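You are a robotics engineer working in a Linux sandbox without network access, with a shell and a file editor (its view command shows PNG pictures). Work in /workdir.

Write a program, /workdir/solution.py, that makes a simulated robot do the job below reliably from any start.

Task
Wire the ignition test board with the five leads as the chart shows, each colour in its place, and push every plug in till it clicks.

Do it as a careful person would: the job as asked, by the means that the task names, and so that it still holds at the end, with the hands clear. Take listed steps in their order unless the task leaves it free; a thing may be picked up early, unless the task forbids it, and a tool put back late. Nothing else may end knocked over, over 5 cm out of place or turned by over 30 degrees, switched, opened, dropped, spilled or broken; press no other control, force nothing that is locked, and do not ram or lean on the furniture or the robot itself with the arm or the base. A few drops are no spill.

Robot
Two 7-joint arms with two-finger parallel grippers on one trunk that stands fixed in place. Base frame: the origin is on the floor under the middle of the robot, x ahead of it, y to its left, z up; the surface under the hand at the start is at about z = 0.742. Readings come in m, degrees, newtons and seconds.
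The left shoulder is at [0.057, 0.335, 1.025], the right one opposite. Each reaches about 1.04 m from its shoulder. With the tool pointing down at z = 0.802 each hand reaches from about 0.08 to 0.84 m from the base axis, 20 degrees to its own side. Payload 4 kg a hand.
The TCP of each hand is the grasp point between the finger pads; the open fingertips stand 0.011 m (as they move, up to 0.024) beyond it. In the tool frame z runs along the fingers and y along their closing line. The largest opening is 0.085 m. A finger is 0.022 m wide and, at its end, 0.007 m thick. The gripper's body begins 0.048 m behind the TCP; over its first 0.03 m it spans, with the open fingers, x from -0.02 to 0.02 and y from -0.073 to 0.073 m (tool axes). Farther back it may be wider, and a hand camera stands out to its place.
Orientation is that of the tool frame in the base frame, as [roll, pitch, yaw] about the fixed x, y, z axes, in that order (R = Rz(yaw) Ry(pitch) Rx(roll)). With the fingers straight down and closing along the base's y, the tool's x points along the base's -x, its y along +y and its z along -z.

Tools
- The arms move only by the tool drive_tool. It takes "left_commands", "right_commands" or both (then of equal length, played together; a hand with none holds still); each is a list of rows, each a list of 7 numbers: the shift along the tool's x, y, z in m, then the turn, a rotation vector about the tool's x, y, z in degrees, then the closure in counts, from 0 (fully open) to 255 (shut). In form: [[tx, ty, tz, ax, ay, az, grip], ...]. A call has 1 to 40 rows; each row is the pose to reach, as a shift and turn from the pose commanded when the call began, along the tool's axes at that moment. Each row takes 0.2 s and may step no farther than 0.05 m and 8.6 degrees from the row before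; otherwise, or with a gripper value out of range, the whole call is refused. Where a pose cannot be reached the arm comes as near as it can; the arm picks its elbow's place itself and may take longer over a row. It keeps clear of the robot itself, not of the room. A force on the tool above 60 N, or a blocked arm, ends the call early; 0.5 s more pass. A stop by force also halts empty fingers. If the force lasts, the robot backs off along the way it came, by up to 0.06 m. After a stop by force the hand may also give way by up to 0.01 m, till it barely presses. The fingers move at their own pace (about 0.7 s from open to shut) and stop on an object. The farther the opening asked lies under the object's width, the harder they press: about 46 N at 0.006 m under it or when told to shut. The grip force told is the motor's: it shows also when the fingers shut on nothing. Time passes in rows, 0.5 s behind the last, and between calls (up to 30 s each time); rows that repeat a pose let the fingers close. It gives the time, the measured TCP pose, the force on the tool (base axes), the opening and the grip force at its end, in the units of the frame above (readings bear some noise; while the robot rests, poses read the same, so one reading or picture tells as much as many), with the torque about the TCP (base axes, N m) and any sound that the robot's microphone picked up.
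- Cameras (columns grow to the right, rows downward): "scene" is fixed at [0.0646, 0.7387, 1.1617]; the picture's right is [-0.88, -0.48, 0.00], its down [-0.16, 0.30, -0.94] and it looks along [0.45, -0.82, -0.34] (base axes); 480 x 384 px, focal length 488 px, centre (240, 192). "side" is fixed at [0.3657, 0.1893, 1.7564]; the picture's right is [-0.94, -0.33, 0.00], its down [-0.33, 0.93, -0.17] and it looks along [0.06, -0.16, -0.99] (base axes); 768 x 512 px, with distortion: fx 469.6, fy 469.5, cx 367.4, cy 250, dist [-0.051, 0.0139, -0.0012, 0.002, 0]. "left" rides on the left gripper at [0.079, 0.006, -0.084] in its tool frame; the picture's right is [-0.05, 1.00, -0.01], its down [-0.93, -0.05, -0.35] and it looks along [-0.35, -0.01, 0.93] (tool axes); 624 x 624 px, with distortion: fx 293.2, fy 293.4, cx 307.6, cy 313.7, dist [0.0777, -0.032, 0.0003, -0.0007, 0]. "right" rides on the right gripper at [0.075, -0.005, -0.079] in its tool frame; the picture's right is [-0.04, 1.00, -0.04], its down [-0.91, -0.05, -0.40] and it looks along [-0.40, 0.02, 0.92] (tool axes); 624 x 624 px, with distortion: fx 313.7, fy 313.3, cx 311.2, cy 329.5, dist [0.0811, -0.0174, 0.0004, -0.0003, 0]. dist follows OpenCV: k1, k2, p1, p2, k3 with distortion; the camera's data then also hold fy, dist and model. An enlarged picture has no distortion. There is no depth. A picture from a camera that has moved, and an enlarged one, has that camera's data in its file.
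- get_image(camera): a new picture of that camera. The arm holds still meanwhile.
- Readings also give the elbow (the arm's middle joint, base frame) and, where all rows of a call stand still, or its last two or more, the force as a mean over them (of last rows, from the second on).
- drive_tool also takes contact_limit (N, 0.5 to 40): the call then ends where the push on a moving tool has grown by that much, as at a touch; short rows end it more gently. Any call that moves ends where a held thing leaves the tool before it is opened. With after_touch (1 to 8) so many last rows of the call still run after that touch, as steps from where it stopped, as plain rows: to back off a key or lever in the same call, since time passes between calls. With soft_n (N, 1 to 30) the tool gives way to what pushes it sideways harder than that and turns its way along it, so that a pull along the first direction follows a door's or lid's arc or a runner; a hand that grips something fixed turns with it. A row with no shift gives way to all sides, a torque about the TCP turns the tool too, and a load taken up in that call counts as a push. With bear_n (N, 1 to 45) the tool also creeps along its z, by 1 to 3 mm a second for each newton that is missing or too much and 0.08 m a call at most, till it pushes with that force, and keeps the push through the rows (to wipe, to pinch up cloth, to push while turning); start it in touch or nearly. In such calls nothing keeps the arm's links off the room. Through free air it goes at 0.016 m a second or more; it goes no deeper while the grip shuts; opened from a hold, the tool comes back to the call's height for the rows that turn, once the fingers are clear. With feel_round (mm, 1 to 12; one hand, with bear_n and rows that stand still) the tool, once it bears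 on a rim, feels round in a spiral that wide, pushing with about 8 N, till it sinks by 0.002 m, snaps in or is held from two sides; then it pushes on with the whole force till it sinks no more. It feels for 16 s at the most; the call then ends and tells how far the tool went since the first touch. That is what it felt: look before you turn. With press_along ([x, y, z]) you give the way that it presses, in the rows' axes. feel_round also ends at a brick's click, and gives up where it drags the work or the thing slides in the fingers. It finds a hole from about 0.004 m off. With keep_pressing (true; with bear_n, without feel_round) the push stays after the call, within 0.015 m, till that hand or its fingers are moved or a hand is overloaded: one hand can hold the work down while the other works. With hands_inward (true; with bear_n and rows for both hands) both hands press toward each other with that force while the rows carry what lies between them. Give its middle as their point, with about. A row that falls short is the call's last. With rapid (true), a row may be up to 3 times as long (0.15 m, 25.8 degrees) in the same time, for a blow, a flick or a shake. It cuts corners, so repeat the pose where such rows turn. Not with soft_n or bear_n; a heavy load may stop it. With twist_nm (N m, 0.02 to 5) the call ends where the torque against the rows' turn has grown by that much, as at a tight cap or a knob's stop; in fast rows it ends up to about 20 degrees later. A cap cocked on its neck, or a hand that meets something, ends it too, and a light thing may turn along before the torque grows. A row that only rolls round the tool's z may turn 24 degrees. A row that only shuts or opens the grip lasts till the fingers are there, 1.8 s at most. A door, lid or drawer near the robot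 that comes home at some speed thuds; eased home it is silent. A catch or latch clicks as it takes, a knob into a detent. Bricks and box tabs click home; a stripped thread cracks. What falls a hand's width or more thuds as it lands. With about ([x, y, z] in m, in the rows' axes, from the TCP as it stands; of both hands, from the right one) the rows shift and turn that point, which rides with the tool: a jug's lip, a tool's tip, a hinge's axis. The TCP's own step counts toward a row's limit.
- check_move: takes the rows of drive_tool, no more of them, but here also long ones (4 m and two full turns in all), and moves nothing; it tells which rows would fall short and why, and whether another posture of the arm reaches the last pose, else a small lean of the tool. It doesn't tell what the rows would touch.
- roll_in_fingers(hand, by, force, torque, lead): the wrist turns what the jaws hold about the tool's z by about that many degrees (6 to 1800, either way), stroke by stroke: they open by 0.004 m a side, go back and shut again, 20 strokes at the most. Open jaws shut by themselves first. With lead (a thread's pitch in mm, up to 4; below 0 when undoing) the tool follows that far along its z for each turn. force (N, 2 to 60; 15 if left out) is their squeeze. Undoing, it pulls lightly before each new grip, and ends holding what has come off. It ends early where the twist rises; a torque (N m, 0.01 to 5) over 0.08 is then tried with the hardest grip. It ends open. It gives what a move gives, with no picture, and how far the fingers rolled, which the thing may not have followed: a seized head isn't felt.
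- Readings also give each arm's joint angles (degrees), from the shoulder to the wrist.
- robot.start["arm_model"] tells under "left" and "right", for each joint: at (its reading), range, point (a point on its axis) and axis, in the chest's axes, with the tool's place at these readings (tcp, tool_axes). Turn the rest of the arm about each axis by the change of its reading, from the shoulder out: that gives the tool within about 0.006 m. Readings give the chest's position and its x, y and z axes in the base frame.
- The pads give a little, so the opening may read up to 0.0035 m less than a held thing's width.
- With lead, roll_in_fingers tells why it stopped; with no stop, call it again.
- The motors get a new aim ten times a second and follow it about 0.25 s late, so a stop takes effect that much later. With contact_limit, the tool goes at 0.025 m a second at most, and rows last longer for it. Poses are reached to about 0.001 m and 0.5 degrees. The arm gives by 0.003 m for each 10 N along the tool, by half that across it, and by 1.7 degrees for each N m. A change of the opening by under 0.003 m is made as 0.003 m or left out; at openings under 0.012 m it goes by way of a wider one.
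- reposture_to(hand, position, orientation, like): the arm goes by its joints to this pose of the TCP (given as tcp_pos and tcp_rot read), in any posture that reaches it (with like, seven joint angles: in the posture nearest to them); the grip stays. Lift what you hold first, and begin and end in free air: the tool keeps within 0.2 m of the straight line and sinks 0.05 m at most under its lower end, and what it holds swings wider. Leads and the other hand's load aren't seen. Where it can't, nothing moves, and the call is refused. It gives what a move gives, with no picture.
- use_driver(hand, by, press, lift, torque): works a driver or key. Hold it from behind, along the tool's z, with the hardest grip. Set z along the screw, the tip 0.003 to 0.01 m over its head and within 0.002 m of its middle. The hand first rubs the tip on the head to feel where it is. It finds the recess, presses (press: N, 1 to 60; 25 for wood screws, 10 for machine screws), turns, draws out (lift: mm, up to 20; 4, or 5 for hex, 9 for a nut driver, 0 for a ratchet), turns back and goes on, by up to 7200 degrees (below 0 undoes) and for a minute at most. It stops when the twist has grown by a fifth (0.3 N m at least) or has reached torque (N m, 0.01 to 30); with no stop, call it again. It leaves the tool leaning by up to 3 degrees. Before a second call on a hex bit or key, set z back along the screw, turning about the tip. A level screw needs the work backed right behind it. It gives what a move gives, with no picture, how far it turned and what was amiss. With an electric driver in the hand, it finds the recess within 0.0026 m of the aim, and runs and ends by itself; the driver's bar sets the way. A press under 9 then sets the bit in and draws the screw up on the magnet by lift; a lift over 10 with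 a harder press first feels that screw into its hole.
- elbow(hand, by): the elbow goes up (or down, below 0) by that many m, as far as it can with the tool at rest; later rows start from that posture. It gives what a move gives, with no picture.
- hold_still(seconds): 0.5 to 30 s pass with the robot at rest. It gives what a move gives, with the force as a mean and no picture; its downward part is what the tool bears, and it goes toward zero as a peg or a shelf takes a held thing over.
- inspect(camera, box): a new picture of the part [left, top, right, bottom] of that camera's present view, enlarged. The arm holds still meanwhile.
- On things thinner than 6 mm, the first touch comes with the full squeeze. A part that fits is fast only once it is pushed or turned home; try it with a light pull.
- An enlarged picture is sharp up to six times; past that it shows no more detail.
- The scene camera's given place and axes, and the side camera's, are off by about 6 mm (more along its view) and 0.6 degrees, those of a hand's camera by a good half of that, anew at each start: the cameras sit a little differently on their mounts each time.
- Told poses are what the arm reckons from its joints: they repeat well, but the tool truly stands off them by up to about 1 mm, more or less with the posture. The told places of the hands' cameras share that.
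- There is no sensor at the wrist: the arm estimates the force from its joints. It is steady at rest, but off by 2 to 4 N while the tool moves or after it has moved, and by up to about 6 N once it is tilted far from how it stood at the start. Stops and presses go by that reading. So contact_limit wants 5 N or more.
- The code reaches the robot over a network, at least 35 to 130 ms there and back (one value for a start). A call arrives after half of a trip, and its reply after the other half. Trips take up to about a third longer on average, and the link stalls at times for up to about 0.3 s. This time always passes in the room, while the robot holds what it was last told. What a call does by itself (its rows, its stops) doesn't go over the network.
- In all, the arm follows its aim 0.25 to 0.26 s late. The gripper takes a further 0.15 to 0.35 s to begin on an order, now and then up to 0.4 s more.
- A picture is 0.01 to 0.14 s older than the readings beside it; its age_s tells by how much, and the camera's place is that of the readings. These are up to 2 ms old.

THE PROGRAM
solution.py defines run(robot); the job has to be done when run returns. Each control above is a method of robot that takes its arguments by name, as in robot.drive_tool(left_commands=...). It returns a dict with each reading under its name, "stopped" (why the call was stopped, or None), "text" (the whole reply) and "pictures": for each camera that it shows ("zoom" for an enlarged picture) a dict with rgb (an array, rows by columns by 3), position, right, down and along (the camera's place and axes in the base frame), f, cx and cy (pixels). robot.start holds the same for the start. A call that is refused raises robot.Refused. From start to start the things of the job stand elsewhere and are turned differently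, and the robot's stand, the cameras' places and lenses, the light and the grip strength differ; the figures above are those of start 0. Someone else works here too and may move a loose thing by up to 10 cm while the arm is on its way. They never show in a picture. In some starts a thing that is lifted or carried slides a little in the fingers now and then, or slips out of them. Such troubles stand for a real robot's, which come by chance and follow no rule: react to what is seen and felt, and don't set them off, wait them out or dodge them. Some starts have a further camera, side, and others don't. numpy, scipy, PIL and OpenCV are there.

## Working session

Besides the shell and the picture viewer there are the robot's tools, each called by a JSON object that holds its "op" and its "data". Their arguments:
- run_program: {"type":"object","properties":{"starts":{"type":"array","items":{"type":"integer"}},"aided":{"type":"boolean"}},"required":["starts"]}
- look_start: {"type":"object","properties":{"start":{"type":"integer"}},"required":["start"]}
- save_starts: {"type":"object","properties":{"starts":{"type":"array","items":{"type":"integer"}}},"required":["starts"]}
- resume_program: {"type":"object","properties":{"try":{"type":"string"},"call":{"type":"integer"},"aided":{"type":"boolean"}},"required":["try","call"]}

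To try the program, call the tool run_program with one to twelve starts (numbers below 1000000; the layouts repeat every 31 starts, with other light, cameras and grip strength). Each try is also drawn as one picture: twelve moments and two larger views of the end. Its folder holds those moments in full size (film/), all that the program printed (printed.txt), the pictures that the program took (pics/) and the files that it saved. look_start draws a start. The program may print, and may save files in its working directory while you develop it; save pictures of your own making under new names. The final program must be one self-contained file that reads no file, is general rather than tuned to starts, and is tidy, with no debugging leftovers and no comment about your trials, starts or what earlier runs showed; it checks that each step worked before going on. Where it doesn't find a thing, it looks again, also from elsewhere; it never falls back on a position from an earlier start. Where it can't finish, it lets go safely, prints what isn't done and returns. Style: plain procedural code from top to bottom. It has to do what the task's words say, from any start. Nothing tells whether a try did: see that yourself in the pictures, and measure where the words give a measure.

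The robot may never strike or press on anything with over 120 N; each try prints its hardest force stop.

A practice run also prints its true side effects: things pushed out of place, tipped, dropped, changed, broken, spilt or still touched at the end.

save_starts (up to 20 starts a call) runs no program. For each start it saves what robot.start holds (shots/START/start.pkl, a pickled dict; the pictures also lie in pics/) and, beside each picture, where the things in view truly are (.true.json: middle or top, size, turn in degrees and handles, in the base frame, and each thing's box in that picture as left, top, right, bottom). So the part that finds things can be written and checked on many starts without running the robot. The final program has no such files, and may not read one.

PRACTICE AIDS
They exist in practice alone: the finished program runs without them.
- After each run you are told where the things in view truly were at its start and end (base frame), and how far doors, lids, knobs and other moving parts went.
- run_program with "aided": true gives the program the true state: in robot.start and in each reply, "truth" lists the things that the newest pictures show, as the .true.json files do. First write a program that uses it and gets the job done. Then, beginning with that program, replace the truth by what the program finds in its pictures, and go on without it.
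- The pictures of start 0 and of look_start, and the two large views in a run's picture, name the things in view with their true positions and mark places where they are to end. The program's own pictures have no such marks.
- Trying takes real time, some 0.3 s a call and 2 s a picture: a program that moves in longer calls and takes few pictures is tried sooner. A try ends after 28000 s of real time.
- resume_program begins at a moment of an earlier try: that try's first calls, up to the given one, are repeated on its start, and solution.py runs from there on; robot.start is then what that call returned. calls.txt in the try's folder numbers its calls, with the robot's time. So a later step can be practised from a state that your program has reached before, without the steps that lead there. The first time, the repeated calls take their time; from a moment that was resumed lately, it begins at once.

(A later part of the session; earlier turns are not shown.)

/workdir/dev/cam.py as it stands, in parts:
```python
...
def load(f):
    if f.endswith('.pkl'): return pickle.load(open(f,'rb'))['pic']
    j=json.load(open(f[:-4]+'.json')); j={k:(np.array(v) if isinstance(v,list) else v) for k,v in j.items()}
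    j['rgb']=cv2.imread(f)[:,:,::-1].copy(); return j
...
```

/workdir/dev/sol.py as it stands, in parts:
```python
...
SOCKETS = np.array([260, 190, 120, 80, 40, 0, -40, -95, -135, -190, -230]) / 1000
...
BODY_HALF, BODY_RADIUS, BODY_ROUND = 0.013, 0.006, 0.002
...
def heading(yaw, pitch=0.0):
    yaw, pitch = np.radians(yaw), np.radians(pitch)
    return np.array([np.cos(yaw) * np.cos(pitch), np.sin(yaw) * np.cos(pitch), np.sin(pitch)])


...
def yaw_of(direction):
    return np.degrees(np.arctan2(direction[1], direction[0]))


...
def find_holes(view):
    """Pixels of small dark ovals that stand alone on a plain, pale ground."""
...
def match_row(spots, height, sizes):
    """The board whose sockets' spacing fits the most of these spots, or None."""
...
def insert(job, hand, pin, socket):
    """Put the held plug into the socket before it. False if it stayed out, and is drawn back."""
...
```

```bash
cd /workdir && cat dev/off3003.py; grep -v '#DEV$' src/30_board.py; ls runs/071_start11011/pics | head -50; ls runs/071_start11011/pics | tail -30
```

```text
import sys,json; sys.path.insert(0,'dev')
from rp import *
from sol import *
d='runs/067_start3003/pics/'
yaw=-11.8; size=1.075
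board=np.r_[np.array([0.682,-0.076])+0.014*heading(yaw)[:2],0.7335,yaw,size]
job={'board':board,'correction':{h:np.zeros(6) for h in SIDES},'wood':np.array([120.,100,70]),'shoulder':{'left':np.array([.057,.335,1.025]),'right':np.array([.057,-.335,1.025])},'setbacks':[],'seated':{0:2,2:2,5:3,9:3,6:1,7:1},'chart':dict(yellow=[0,2],blue=[1,3],green=[5,9],orange=[6,7],red=[8,10]),'tip_offset':{'left':0,'right':0}}
def view(name,hand):
    c=json.load(open(d+name+'.json')); c['rgb']=cv2.imread(d+name+'.png')[:,:,::-1].copy()
    ax=tool_axes(yaw,6)
    job['reading']={hand+'_tcp_pos':c['position']-ax@[0.077,0,-0.082],hand+'_tcp_rot':Rotation.from_matrix(ax).as_euler('xyz',degrees=True),hand+'_width':0.085}
    return label_colours(job,as_view(job,hand,c))
def scene(n):
    views=[view('%03d_left'%(n-1),'left'),view('%03d_right'%n,'right')]
    low, high = (-0.44, -0.50), (0.05, 0.56)
    sc = job["scene"] = {"views": views, "beads": lead_beads(job, views, low, high, 0.0015)}
    sc["plugs"] = [p for p in spot_plugs(job, views, range(5), low, high) if is_lead(job, views, p)]
    for plug in sc["plugs"]:
        plug["score"] += 4 * min(trace_cord(sc["beads"], plug)[1][-1], 0.1) - 0.3 * runs_on(views, plug)
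if __name__=='__main__':
    scene(630)
    for p in loose_plugs(job,0):
        print(to_board(board,p['pose'][:3]),p['pose'][3])
        for h in SIDES:
            g=plan_cord_grip(job,h,p,False); print(h,g and {k:v for k,v in g.items() if k!='axes'})
    for hand in SIDES:
      for socket in (8,10):
        wish = from_board(board, [-0.12, SOCKETS[socket] + 0.15 * SIDES[hand], 0])
        print(hand,socket,to_board(board,free_spot(job, wish, [hand], None, 0)))
    grid = table_grid(board, (-0.34, -0.40), (-0.0, 0.40), 0.001)
    ims=[]
    for v in job['scene']['views']:
        L=labels_at(v,grid+0.002*UP); uv=project(v,grid).astype('f'); im=cv2.remap(v['rgb'][:,:,::-1],uv[...,0],uv[...,1],1); im2=im.copy(); im2[L==TABLE]=(0,90,0)
        ims.append(np.hstack([im[::-1,::-1],im2[::-1,::-1]]))
    z=np.hstack([cv2.resize(cv2.imread(d+'%d_zoom.png'%n),(266,266)) for n in (637,639,641,644,646,648)])
    cv2.imwrite('v/a.png',np.vstack([ims[1][:,:1596],z]))


# ---------------------------------------------------------------- the board and its chart
# A board is [x, y, z, yaw, size]: the foot of its middle socket, and the way plugs go in.

def from_board(board, local):
    """Base frame point of (into the board, to the left, up from the table)."""
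    return board[:3] + np.asarray(local, float) @ frame(board[3]).T


def to_board(board, points):
    return (np.asarray(points) - board[:3]) @ frame(board[3])


def socket_points(board):
    return from_board(board, board[4] * np.array([[0, along, SOCKET_HEIGHT] for along in SOCKETS]))


def find_holes(view):
    """Pixels of small dark ovals that stand alone on a plain, pale ground."""
    grey = cv2.GaussianBlur(view["rgb"].astype(np.float32).mean(2), (0, 0), 0.7)
    ground = cv2.morphologyEx(grey, cv2.MORPH_CLOSE, np.ones((61, 61), np.uint8))
    count, labels, stats, centres = cv2.connectedComponentsWithStats(
        (grey < 0.55 * ground).astype(np.uint8))
    circle = np.array([heading(a)[:2] for a in range(0, 360, 12)])
    holes = []
    for label in range(1, count):
        x, y, wide, high, area = stats[label]
        if area < 6 or max(wide, high) > 58 or area < 0.5 * wide * high:
            continue
        rows, columns = np.nonzero(labels[y:y + high, x:x + wide] == label)
        spread, axes = np.linalg.eigh(np.cov(columns, rows) + np.eye(2) / 12)
        radii = 2 * np.sqrt(spread)
        if radii[1] > 2.6 * radii[0] or area < 0.8 * np.pi * radii.prod():
            continue
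        ring = np.vstack([centres[label] + circle * (radii * k + 2) @ axes.T for k in (1.4, 1.8)])
        around = pick_pixels(grey, ring, 0)
        pale = np.median(around)
        if np.sort(around)[12 if radii[0] > 6 else 0] < 0.8 * pale or pale < 0.7 * ground[y, x]:
            continue
        patch = np.s_[max(y - 2, 0):y + high + 2, max(x - 2, 0):x + wide + 2]
        weight = np.clip((0.75 - grey[patch] / pale) / 0.35, 0, 1)
        if weight.max() > 0.5:
            row, column = ndimage.center_of_mass(weight)
            holes.append([column + patch[1].start, row + patch[0].start])
    return np.reshape(holes, (-1, 2))


def socket_spots(job, view, height):
    """Where a view may show sockets, if they lie at this height: holes, and the fronts of plugs."""
    spots = on_plane(view, find_holes(view), height * UP, UP)
    if job["seated"]:
        board = job["board"]
        body = disc(0.008 * pixels_per_metre(view, board[:3]))
        thick = cv2.morphologyEx((label_colours(job, view)["labels"] >= 0).astype(np.uint8), cv2.MORPH_OPEN, body)
        middles = on_plane(view, cv2.connectedComponentsWithStats(thick)[3][1:], height * UP, UP)
        spots = np.vstack([spots, middles + BODY_HALF * heading(board[3])])
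    return spots[:, :2]


def match_row(spots, height, sizes):
    """The board whose sockets' spacing fits the most of these spots, or None."""
    tree, best = cKDTree(spots), (0.55 * len(SOCKETS), None)
    for first, second in zip(SOCKETS, SOCKETS[len(SOCKETS) // 2:]):
        steps = (spots[:, None] - spots[None]) / (first - second)
        size = np.linalg.norm(steps, axis=2)
        for i, j in zip(*np.nonzero((size > sizes[0]) & (size < sizes[1]) & (steps[..., 1] > 0.5 * size))):
            middle = spots[j] - second * steps[i, j]
            miss = tree.query(middle + SOCKETS[:, None] * steps[i, j])[0]
            score = np.clip(1 - (miss / 0.007) ** 2, 0, 1).sum()
            if score > best[0]:
                best = score, np.r_[middle, height - SOCKET_HEIGHT * size[i, j], yaw_of(steps[i, j]) - 90, size[i, j]]
    return best[1]


def match_holes(view, board, within):
    """The (view, pixel, socket) of each hole that lies where the board has a socket."""
    holes = find_holes(view)
    if not len(holes):
        return []
    spots = on_plane(view, holes, board[:3], heading(board[3]))
    miss, nearest = cKDTree(spots).query(socket_points(board))
    return [(view, holes[nearest[k]], k) for k in np.nonzero(miss < within)[0]]


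def hole_errors(board, sightings):
    """By how many millimetres each sighting misses its socket."""
    points = socket_points(board)
    return np.concatenate([(project(view, points[k]) - pixel) * 1000 / pixels_per_metre(view, points[k])
                           for view, pixel, k in sightings])


def fit_board(board, sightings, spread):
    """The board that fits the sightings; spread is how far each of its numbers may be off."""
    fit = least_squares(lambda change: np.r_[hole_errors(board + change * spread, sightings) / 0.15, change],
                        np.zeros(5), loss="soft_l1", f_scale=3)
    return board + fit.x * spread


def survey(job):
    """Look for the row of sockets from one place after another. Yields (board, views)."""
    height, sizes = ROUGH_TABLE_Z + SOCKET_HEIGHT, (0.75, 1.3)
    if "board" in job:
        height, sizes = socket_points(job["board"])[0, 2], job["board"][4] * np.array([0.97, 1.03])
    for x, y, z, yaw in ((0.38, 0.06, 0.22, 0), (0.46, -0.08, 0.24, 0), (0.46, 0.25, 0.24, 0),
                         (0.40, 0.10, 0.28, -20)):
        for hand, side in SIDES.items():
            rest(job, OTHER[hand])
            job["grip"][hand] = 0
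            if travel(job, hand, (np.array([x, y * side, ROUGH_TABLE_Z + z]), tool_axes(yaw * side, 28))):
                views = [look(job, hand, [left, 190, left + 240, 430]) for left in (0, 192, 384)]
                board = match_row(np.vstack([socket_spots(job, view, height) for view in views]), height, sizes)
                if board is not None:
                    yield board, views


def measure_board(job, board, views):
    """Measure a roughly known board by seeing its sockets from many sides. False if they don't fit."""
    spread = np.array([0.03, 0.03, 0.01, 3, 0.05])
    if "board" in job:
        board, spread[[2, 4]] = np.r_[board[:2], job["table"], board[3], job["board"][4]], 0
    sightings = [seen for view in views for seen in match_holes(view, board, 0.008)]
    for hand in sorted(SIDES, key=lambda hand: is_at(job, hand, rest_pose(hand))):
        rest(job, OTHER[hand])
        job["grip"][hand] = 0
        arrived = False
        for tilt, back, left, height in ((15, 0.12, 0.06, 0.16), (-5, 0.04, 0.12, 0.16), (15, 0.09, 0.19, 0.09)):
            left = 0.015 + left * SIDES[hand]
            pose = within_reach(job, hand, (from_board(board, [-back, left, height]), tool_axes(board[3], tilt)))
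            arrived = move(job, hand, [pose]) if arrived else travel(job, hand, pose)
            views.append(look_at(job, hand, from_board(board, [0, left, SOCKET_HEIGHT]), 0.11))
            sightings += match_holes(views[-1], board, 0.014)
            board = fit_board(board, sightings, spread) if sightings else board
    sightings = [seen for view in views for seen in match_holes(view, board, 0.004) if seen[2] not in job["seated"]]
    if (len({id(view) for view, _, _ in sightings}) < (2 if "board" in job else 4)
            or len({socket for _, _, socket in sightings}) < 0.65 * (len(SOCKETS) - len(job["seated"]))):
        return False
    board = fit_board(board, sightings, spread)
    if hole_errors(board, sightings).std() > 1.2:
        return False
    job["board"], job["table"] = board, board[2]
    return True


def find_board(job):
    """Look for the board where it last stood, then all over the table."""
    job["board_in_doubt"] = False
    if "board" in job and measure_board(job, job["board"], []):
        return True
    return any(measure_board(job, board, views) for board, views in survey(job))


def board_stands(job):
    """Whether the cameras, from over the table, still see the free sockets where they were."""
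    board, seen = job["board"], set()
    for hand, side in SIDES.items():
        view = look_at(job, hand, from_board(board, [0, 0.015 + 0.125 * side, SOCKET_HEIGHT]), 0.16)
        seen |= {socket for _, _, socket in match_holes(view, board, 0.007)}
    return 2 * len(seen - set(job["seated"])) >= len(SOCKETS) - len(job["seated"])


def chart_dots(view):
    """The chart's row of terminals in a picture, as pixels from the board's left to its right."""
    bright = cv2.GaussianBlur(view["rgb"].max(2).astype(np.float32), (0, 0), 0.7)
    paper = cv2.morphologyEx(bright, cv2.MORPH_CLOSE, np.ones((41, 41), np.uint8))
    dark = cv2.morphologyEx((bright < 0.42 * paper).astype(np.uint8), cv2.MORPH_OPEN, disc(7))
    _, _, stats, dots = cv2.connectedComponentsWithStats(dark)
    wide, high, area = stats[:, 2:].T
    keep = (area > 0.6 * wide * high) & (np.maximum(wide, high) < np.minimum(1.7 * np.minimum(wide, high), 35))
    dots, area = dots[keep], area[keep]
    for i in range(len(dots)):
        for j in np.nonzero(dots[:, 0] > dots[i, 0] + 150)[0]:
            along = (dots[j] - dots[i]) / np.linalg.norm(dots[j] - dots[i])
            in_row = np.abs((dots - dots[i]) @ [-along[1], along[0]]) < 3
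            in_row &= np.abs(np.log(area / np.sqrt(area[i] * area[j]))) < 0.6
            if in_row.sum() == len(SOCKETS):
                return dots[in_row][np.argsort(-dots[in_row, 0])], np.sqrt(area[in_row].mean() / np.pi)
    return None, 0


def chart_ends(view):
    """The two sockets of each colour, from the lines that leave the chart's terminals, or None."""
    dots, size = chart_dots(view)
    if dots is None:
        return None
    along = (dots[0] - dots[-1]) / np.linalg.norm(dots[0] - dots[-1])
    below = np.array([along[1], -along[0]])
    patch = np.array([a * along + b * below for a in np.linspace(-1.6, 1.6, 25) for b in (1.8, 2.3, 2.8)])
    ends = {colour: [] for colour in COLOURS}
    for socket, dot in enumerate(dots):
        rgb = np.stack([pick_pixels(view["rgb"][..., k], dot + size * patch, 0) for k in range(3)], -1)
        paper = np.median(rgb[np.argsort(rgb.min(1))[-20:]], axis=0) + 1
        hue, saturation, value = cv2.cvtColor((rgb / paper).astype(np.float32)[None], cv2.COLOR_RGB2HSV)[0].T
        line = (saturation > 0.45) & (value > 0.35)
        if line.sum() >= 6:
            ends[COLOURS[np.bincount(nearest_colour(hue[line])).argmax()]].append(socket)
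    return ends if all(len(sockets) == 2 for sockets in ends.values()) else None


def read_chart(job):
    """Look for the chart all along the back of the board, first with the nearer hand."""
    board = job["board"]
    for back, radius, nearer in ((0.02, 0.25, True), (0.05, 0.32, True), (0.0, 0.22, False)):
        for left in (0.05, 0.17, -0.06, 0.27, -0.15):
            pose = from_board(board, [-back, left, 0.31]), tool_axes(board[3], 40)
            hand = "left" if (pose[0][1] > 0) == (nearer or abs(pose[0][1]) > 0.15) else "right"
            rest(job, OTHER[hand])
            if travel(job, hand, within_reach(job, hand, pose)):
                ends = chart_ends(look_at(job, hand, from_board(board, [0.23, left, 0.16]), radius))
                if ends:
                    return ends
    return None
000_left.json
000_left.png
000_right.json
000_right.png
000_scene.json
000_scene.png
000_side.json
000_side.png
001_left.json
001_left.png
002_right.json
002_right.png
007_zoom.json
007_zoom.png
008_zoom.json
008_zoom.png
009_zoom.json
009_zoom.png
010_zoom.json
010_zoom.png
016_zoom.json
016_zoom.png
017_zoom.json
017_zoom.png
018_zoom.json
018_zoom.png
021_zoom.json
021_zoom.png
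023_zoom.json
023_zoom.png
026_zoom.json
026_zoom.png
032_zoom.json
032_zoom.png
034_zoom.json
034_zoom.png
036_zoom.json
036_zoom.png
040_zoom.json
040_zoom.png
046_left.json
046_left.png
047_right.json
047_right.png
069_left.json
069_left.png
070_right.json
070_right.png
071_zoom.json
071_zoom.png
939_right.json
939_right.png
940_zoom.json
940_zoom.png
942_zoom.json
942_zoom.png
947_zoom.json
947_zoom.png
949_zoom.json
949_zoom.png
951_zoom.json
951_zoom.png
954_zoom.json
954_zoom.png
962_zoom.json
962_zoom.png
964_zoom.json
964_zoom.png
966_zoom.json
966_zoom.png
968_zoom.json
968_zoom.png
970_zoom.json
970_zoom.png
972_zoom.json
972_zoom.png
974_zoom.json
974_zoom.png
976_zoom.json
976_zoom.png
```

```bash
cd /workdir && cat > dev/startboard.py <<'E'
import sys,json,glob,re; sys.path.insert(0,'dev')
from sol import *
ends={
'070_start6006':'605 -187 780, 589 -90 780, 582 -50 780, 572 6 780, 598 -146 780, 566 47 780, 533 239 780, 552 128 780, 521 311 780, 545 169 780',
'070_start7007':'650 -193 779, 636 -92 779, 631 -50 779, 623 9 779, 617 51 779, 644 -150 779, 590 253 779, 606 136 779, 580 327 779, 600 178 779',
'070_start8008':'608 -172 765, 622 -272 765, 602 -129 765, 594 -71 765, 588 -29 765, 615 -230 765, 561 172 765, 577 56 765, 551 246 765, 571 98 765',
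'070_start9009':'571 -416 769, 585 -326 769, 590 -288 769, 598 -237 769, 604 -199 769, 577 -378 768, 616 -123 769, 631 -19 769, 621 -85 768, 642 47 769',
'070_start10010':'595 -246 766, 586 -159 766, 577 -71 766, 583 -122 766, 591 -209 766, 574 -35 766, 556 140 766, 566 39 766, 549 204 766, 562 76 766',
'071_start11011':'793 -197 763, 845 -269 763, 769 -168 763, 739 -126 763, 822 -239 763, 717 -96 763, 672 -36 763, 610 47 763, 571 99 763, 649 -6 763',
'071_start12012':'734 -158 761, 757 -242 761, 724 -122 761, 710 -73 761, 700 -37 761, 747 -207 761, 680 34 761, 653 132 761, 635 195 761, 670 70 761',
'071_start13013':'574 -231 768, 581 -138 768, 584 -98 768, 588 -44 768, 591 -5 768, 577 -192 768, 597 74 768, 606 183 768, 611 252 768, 600 114 768',
'071_start14014':'528 -273 770, 517 -360 770, 533 -236 770, 540 -185 770, 545 -148 770, 522 -323 770, 554 -75 770, 567 27 770, 559 -38 770, 576 91 770',
'071_start15015':'525 -172 772, 506 -264 772, 545 -81 772, 534 -134 772, 515 -225 773, 553 -42 772, 569 35 772, 590 141 772, 576 74 772, 605 209 772'}
for run,t in ends.items():
    P=np.array(t.replace(',',' ').split(),float).reshape(-1,3)/1000; P=P[np.argsort(-P[:,1])]
    s=SOCKETS[[0,1,2,3,5,6,7,8,9,10]]; c=np.linalg.lstsq(np.c_[s,np.ones(10)],P,rcond=None)[0]
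    yaw=yaw_of(c[0])-90; size=np.linalg.norm(c[0]); end=c[1]+BODY_HALF*size*heading(yaw)
    d='runs/'+run+'/pics/'
    names=sorted((int(re.search(r'(\d+)_zoom',f)[1]),f) for f in glob.glob(d+'*_zoom.json'))[:16]
    spots=[]
    for n,f in names:
        v=json.load(open(f)); rgb=cv2.imread(f[:-4]+'png')[:,:,::-1].copy()
        h=find_holes({'rgb':rgb})
        if not len(h): continue
        ray=np.c_[(h-[v['cx'],v['cy']])/v['f'],np.ones(len(h))]@np.array([v['right'],v['down'],v['along']])
        p=np.array(v['position']); spots.append((p+ray*((P[0,2]-p[2])/ray[:,2])[:,None])[:,:2])
    b=match_row(np.vstack(spots),P[0,2],(size*.95,size*1.05))
    mid0=b[:2]+0.1*heading(b[3])[:2]; mid1=end[:2]+0.1*heading(yaw)[:2]
    print(run,'start',np.round(b[[0,1,3]],3),'end',np.round(end[:2],3),round(yaw,1),'front moved %.0f mm, turned %.1f'%(1000*np.linalg.norm(end[:2]-b[:2]),yaw-b[3]))
E
python3 dev/startboard.py; ls runs/071_start11011/pics | sort -n | tail -40 | grep png
```

```text
070_start6006 start [0.573 0.052 9.582] end [0.579 0.049] 9.6 front moved 6 mm, turned 0.0
070_start7007 start [0.623 0.053 7.441] end [0.631 0.053] 7.6 front moved 8 mm, turned 0.2
070_start8008 start [ 0.604 -0.028  7.423] end [ 0.602 -0.027] 7.7 front moved 2 mm, turned 0.3
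070_start9009 start [ 0.612 -0.198 -8.473] end [ 0.616 -0.2  ] -8.7 front moved 5 mm, turned -0.2
070_start10010 start [ 0.592 -0.037  6.253] end [ 0.585 -0.033] 5.8 front moved 8 mm, turned -0.4
071_start11011 start [ 0.693 -0.065 10.306] end [ 0.726 -0.089] 36.7 front moved 41 mm, turned 26.4
071_start12012 start [ 0.679 -0.036 11.668] end [ 0.712 -0.034] 15.6 front moved 32 mm, turned 3.9
071_start13013 start [ 5.770e-01 -5.000e-03 -6.706e+00] end [ 0.604 -0.006] -4.4 front moved 27 mm, turned 2.3
071_start14014 start [ 0.554 -0.152 -7.971] end [ 0.557 -0.15 ] -7.4 front moved 3 mm, turned 0.5
071_start15015 start [  0.566  -0.048 -12.171] end [ 0.565 -0.045] -11.7 front moved 4 mm, turned 0.4
1539_left.png
1540_right.png
1545_zoom.png
1547_zoom.png
1549_zoom.png
1552_zoom.png
1563_zoom.png
1565_zoom.png
1567_zoom.png
1569_zoom.png
1593_zoom.png
1594_zoom.png
1595_zoom.png
1596_zoom.png
1601_zoom.png
1602_zoom.png
1603_zoom.png
1604_zoom.png
1605_zoom.png
1606_zoom.png
```

```bash
cd /workdir && python3 - <<'E'
import glob,cv2,numpy as np
ims=[]
for d in sorted(glob.glob('runs/07[01]_*'),key=lambda d:int(d.split('start')[1])):
    f=sorted(glob.glob(d+'/film/*.png'))[-1]
    im=cv2.resize(cv2.imread(f),(480,384)); cv2.putText(im,d.split('start')[1],(6,24),0,0.8,(0,255,255),2); ims.append(im)
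ims+=[np.zeros_like(ims[0])]*2
cv2.imwrite('v/ends.png',np.vstack([np.hstack(ims[i:i+4]) for i in (0,4,8)]))
E
cmp solution.py runs/071_start15015/solution.py && cmp solution.py runs/070_start6006/solution.py && echo same; grep -n "open(\|pickle\|imwrite\|truth\|np.save\|np.load" solution.py; grep -n "print(" solution.py; sed -n 1,20p solution.py; grep -n "#" solution.py | head -60
```

```text
same
1960:        print(f"Not done: no lead is plugged in, because {trouble}.")
1964:            print(f"Not done: the {colour} lead is not home in socket {socket + 1} from the left.")
1965:    print(f"{len(job['home'])} of {2 * len(COLOURS)} plugs are home.")
"""Wire the ignition test board as its chart shows.

The hand cameras are calibrated on the fingers, find the row of sockets and read the chart. Each
plug is then measured from several sides, gripped across its body, lined up with its socket and
pushed in, stroke by stroke, till it clicks; where the board gives way, the other hand holds it.
Plugs that can't be gripped are first drawn clear by their cords. Last, every seat is looked over.
"""
import itertools

import cv2
import numpy as np
from scipy import ndimage
from scipy.optimize import least_squares
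from scipy.spatial import cKDTree
from scipy.spatial.transform import Rotation

SIDES = {"left": 1.0, "right": -1.0}
OTHER = {"left": "right", "right": "left"}
UP = np.array([0.0, 0.0, 1.0])
HUES = {"red": 2.0, "orange": 25.0, "yellow": 49.0, "green": 124.0, "blue": 221.0}
23:# Shapes in metres at nominal size; the true size follows from the sockets' spacing.
32:# The case and the five parts on it, in the board's frame: (from, to).
38:# The robot.
52:# ---------------------------------------------------------------- moving
247:# ---------------------------------------------------------------- pictures
385:# ---------------------------------------------------------------- the board and its chart
386:# A board is [x, y, z, yaw, size]: the foot of its middle socket, and the way plugs go in.
597:# ---------------------------------------------------------------- seeing the leads
598:# A plug is {"colour": index, "pose": [x, y, z, yaw, pitch, roll]}: its body's middle and the
599:# way its pin points. In a view's labels, values under 0 are no lead:
629:    # Against the wood as white, a thin cord keeps its hue however much it is blurred into the table.
1006:# ---------------------------------------------------------------- gripping
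1285:    # A pin that lies under a cord is first drawn straight back.
1425:# ---------------------------------------------------------------- plugging in
1786:# ---------------------------------------------------------------- the job
```

View /workdir/v/ends.png

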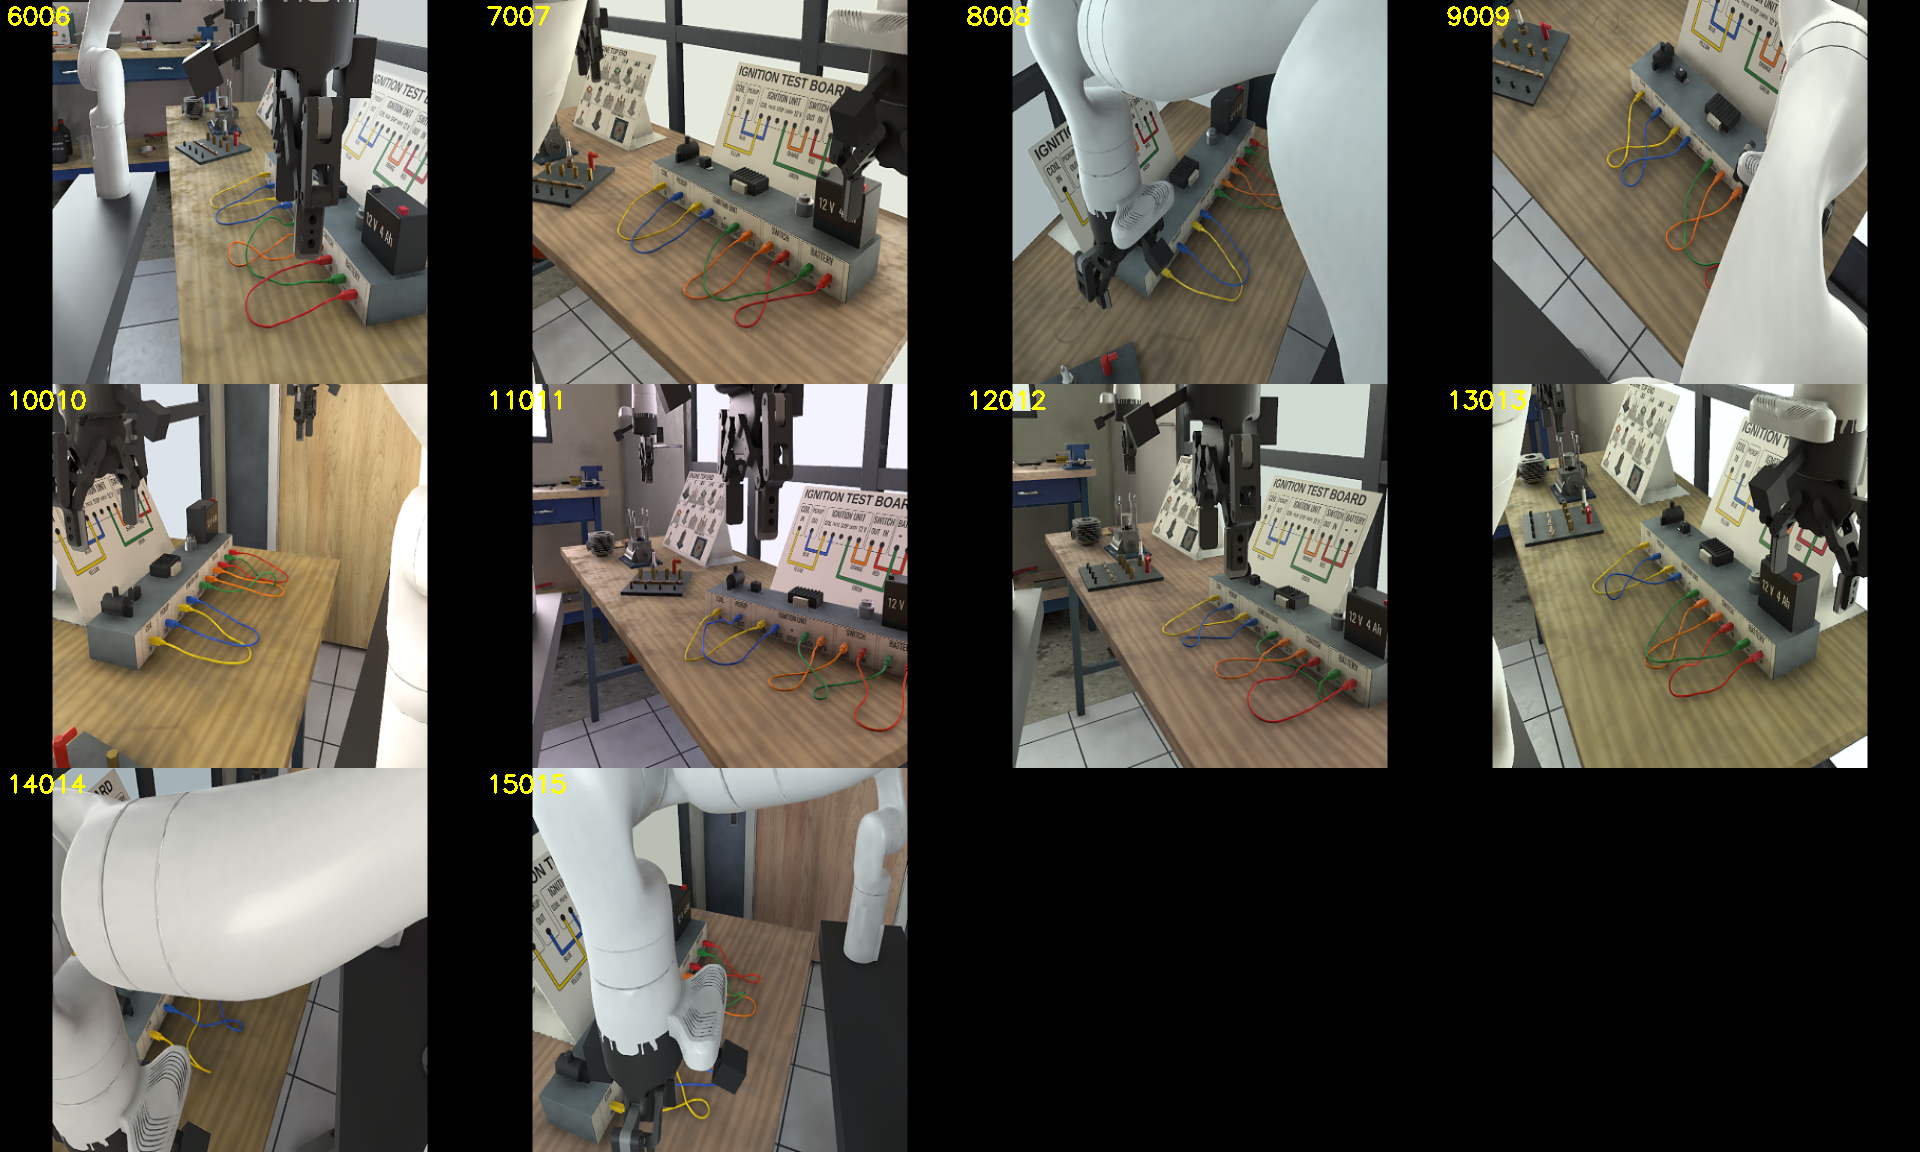

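```bash
cd /workdir && md5sum solution.py runs/07[01]_*/solution.py | cut -c1-32 | sort | uniq -c && python3 -m py_compile solution.py && tail -qn1 runs/07[01]_*/printed.txt
```

```text
     11 47ad3f55e8e28683759cf1d05d73f1ed
10 of 10 plugs are home.
10 of 10 plugs are home.
10 of 10 plugs are home.
10 of 10 plugs are home.
10 of 10 plugs are home.
9 of 10 plugs are home.
10 of 10 plugs are home.
10 of 10 plugs are home.
10 of 10 plugs are home.
10 of 10 plugs are home.
```

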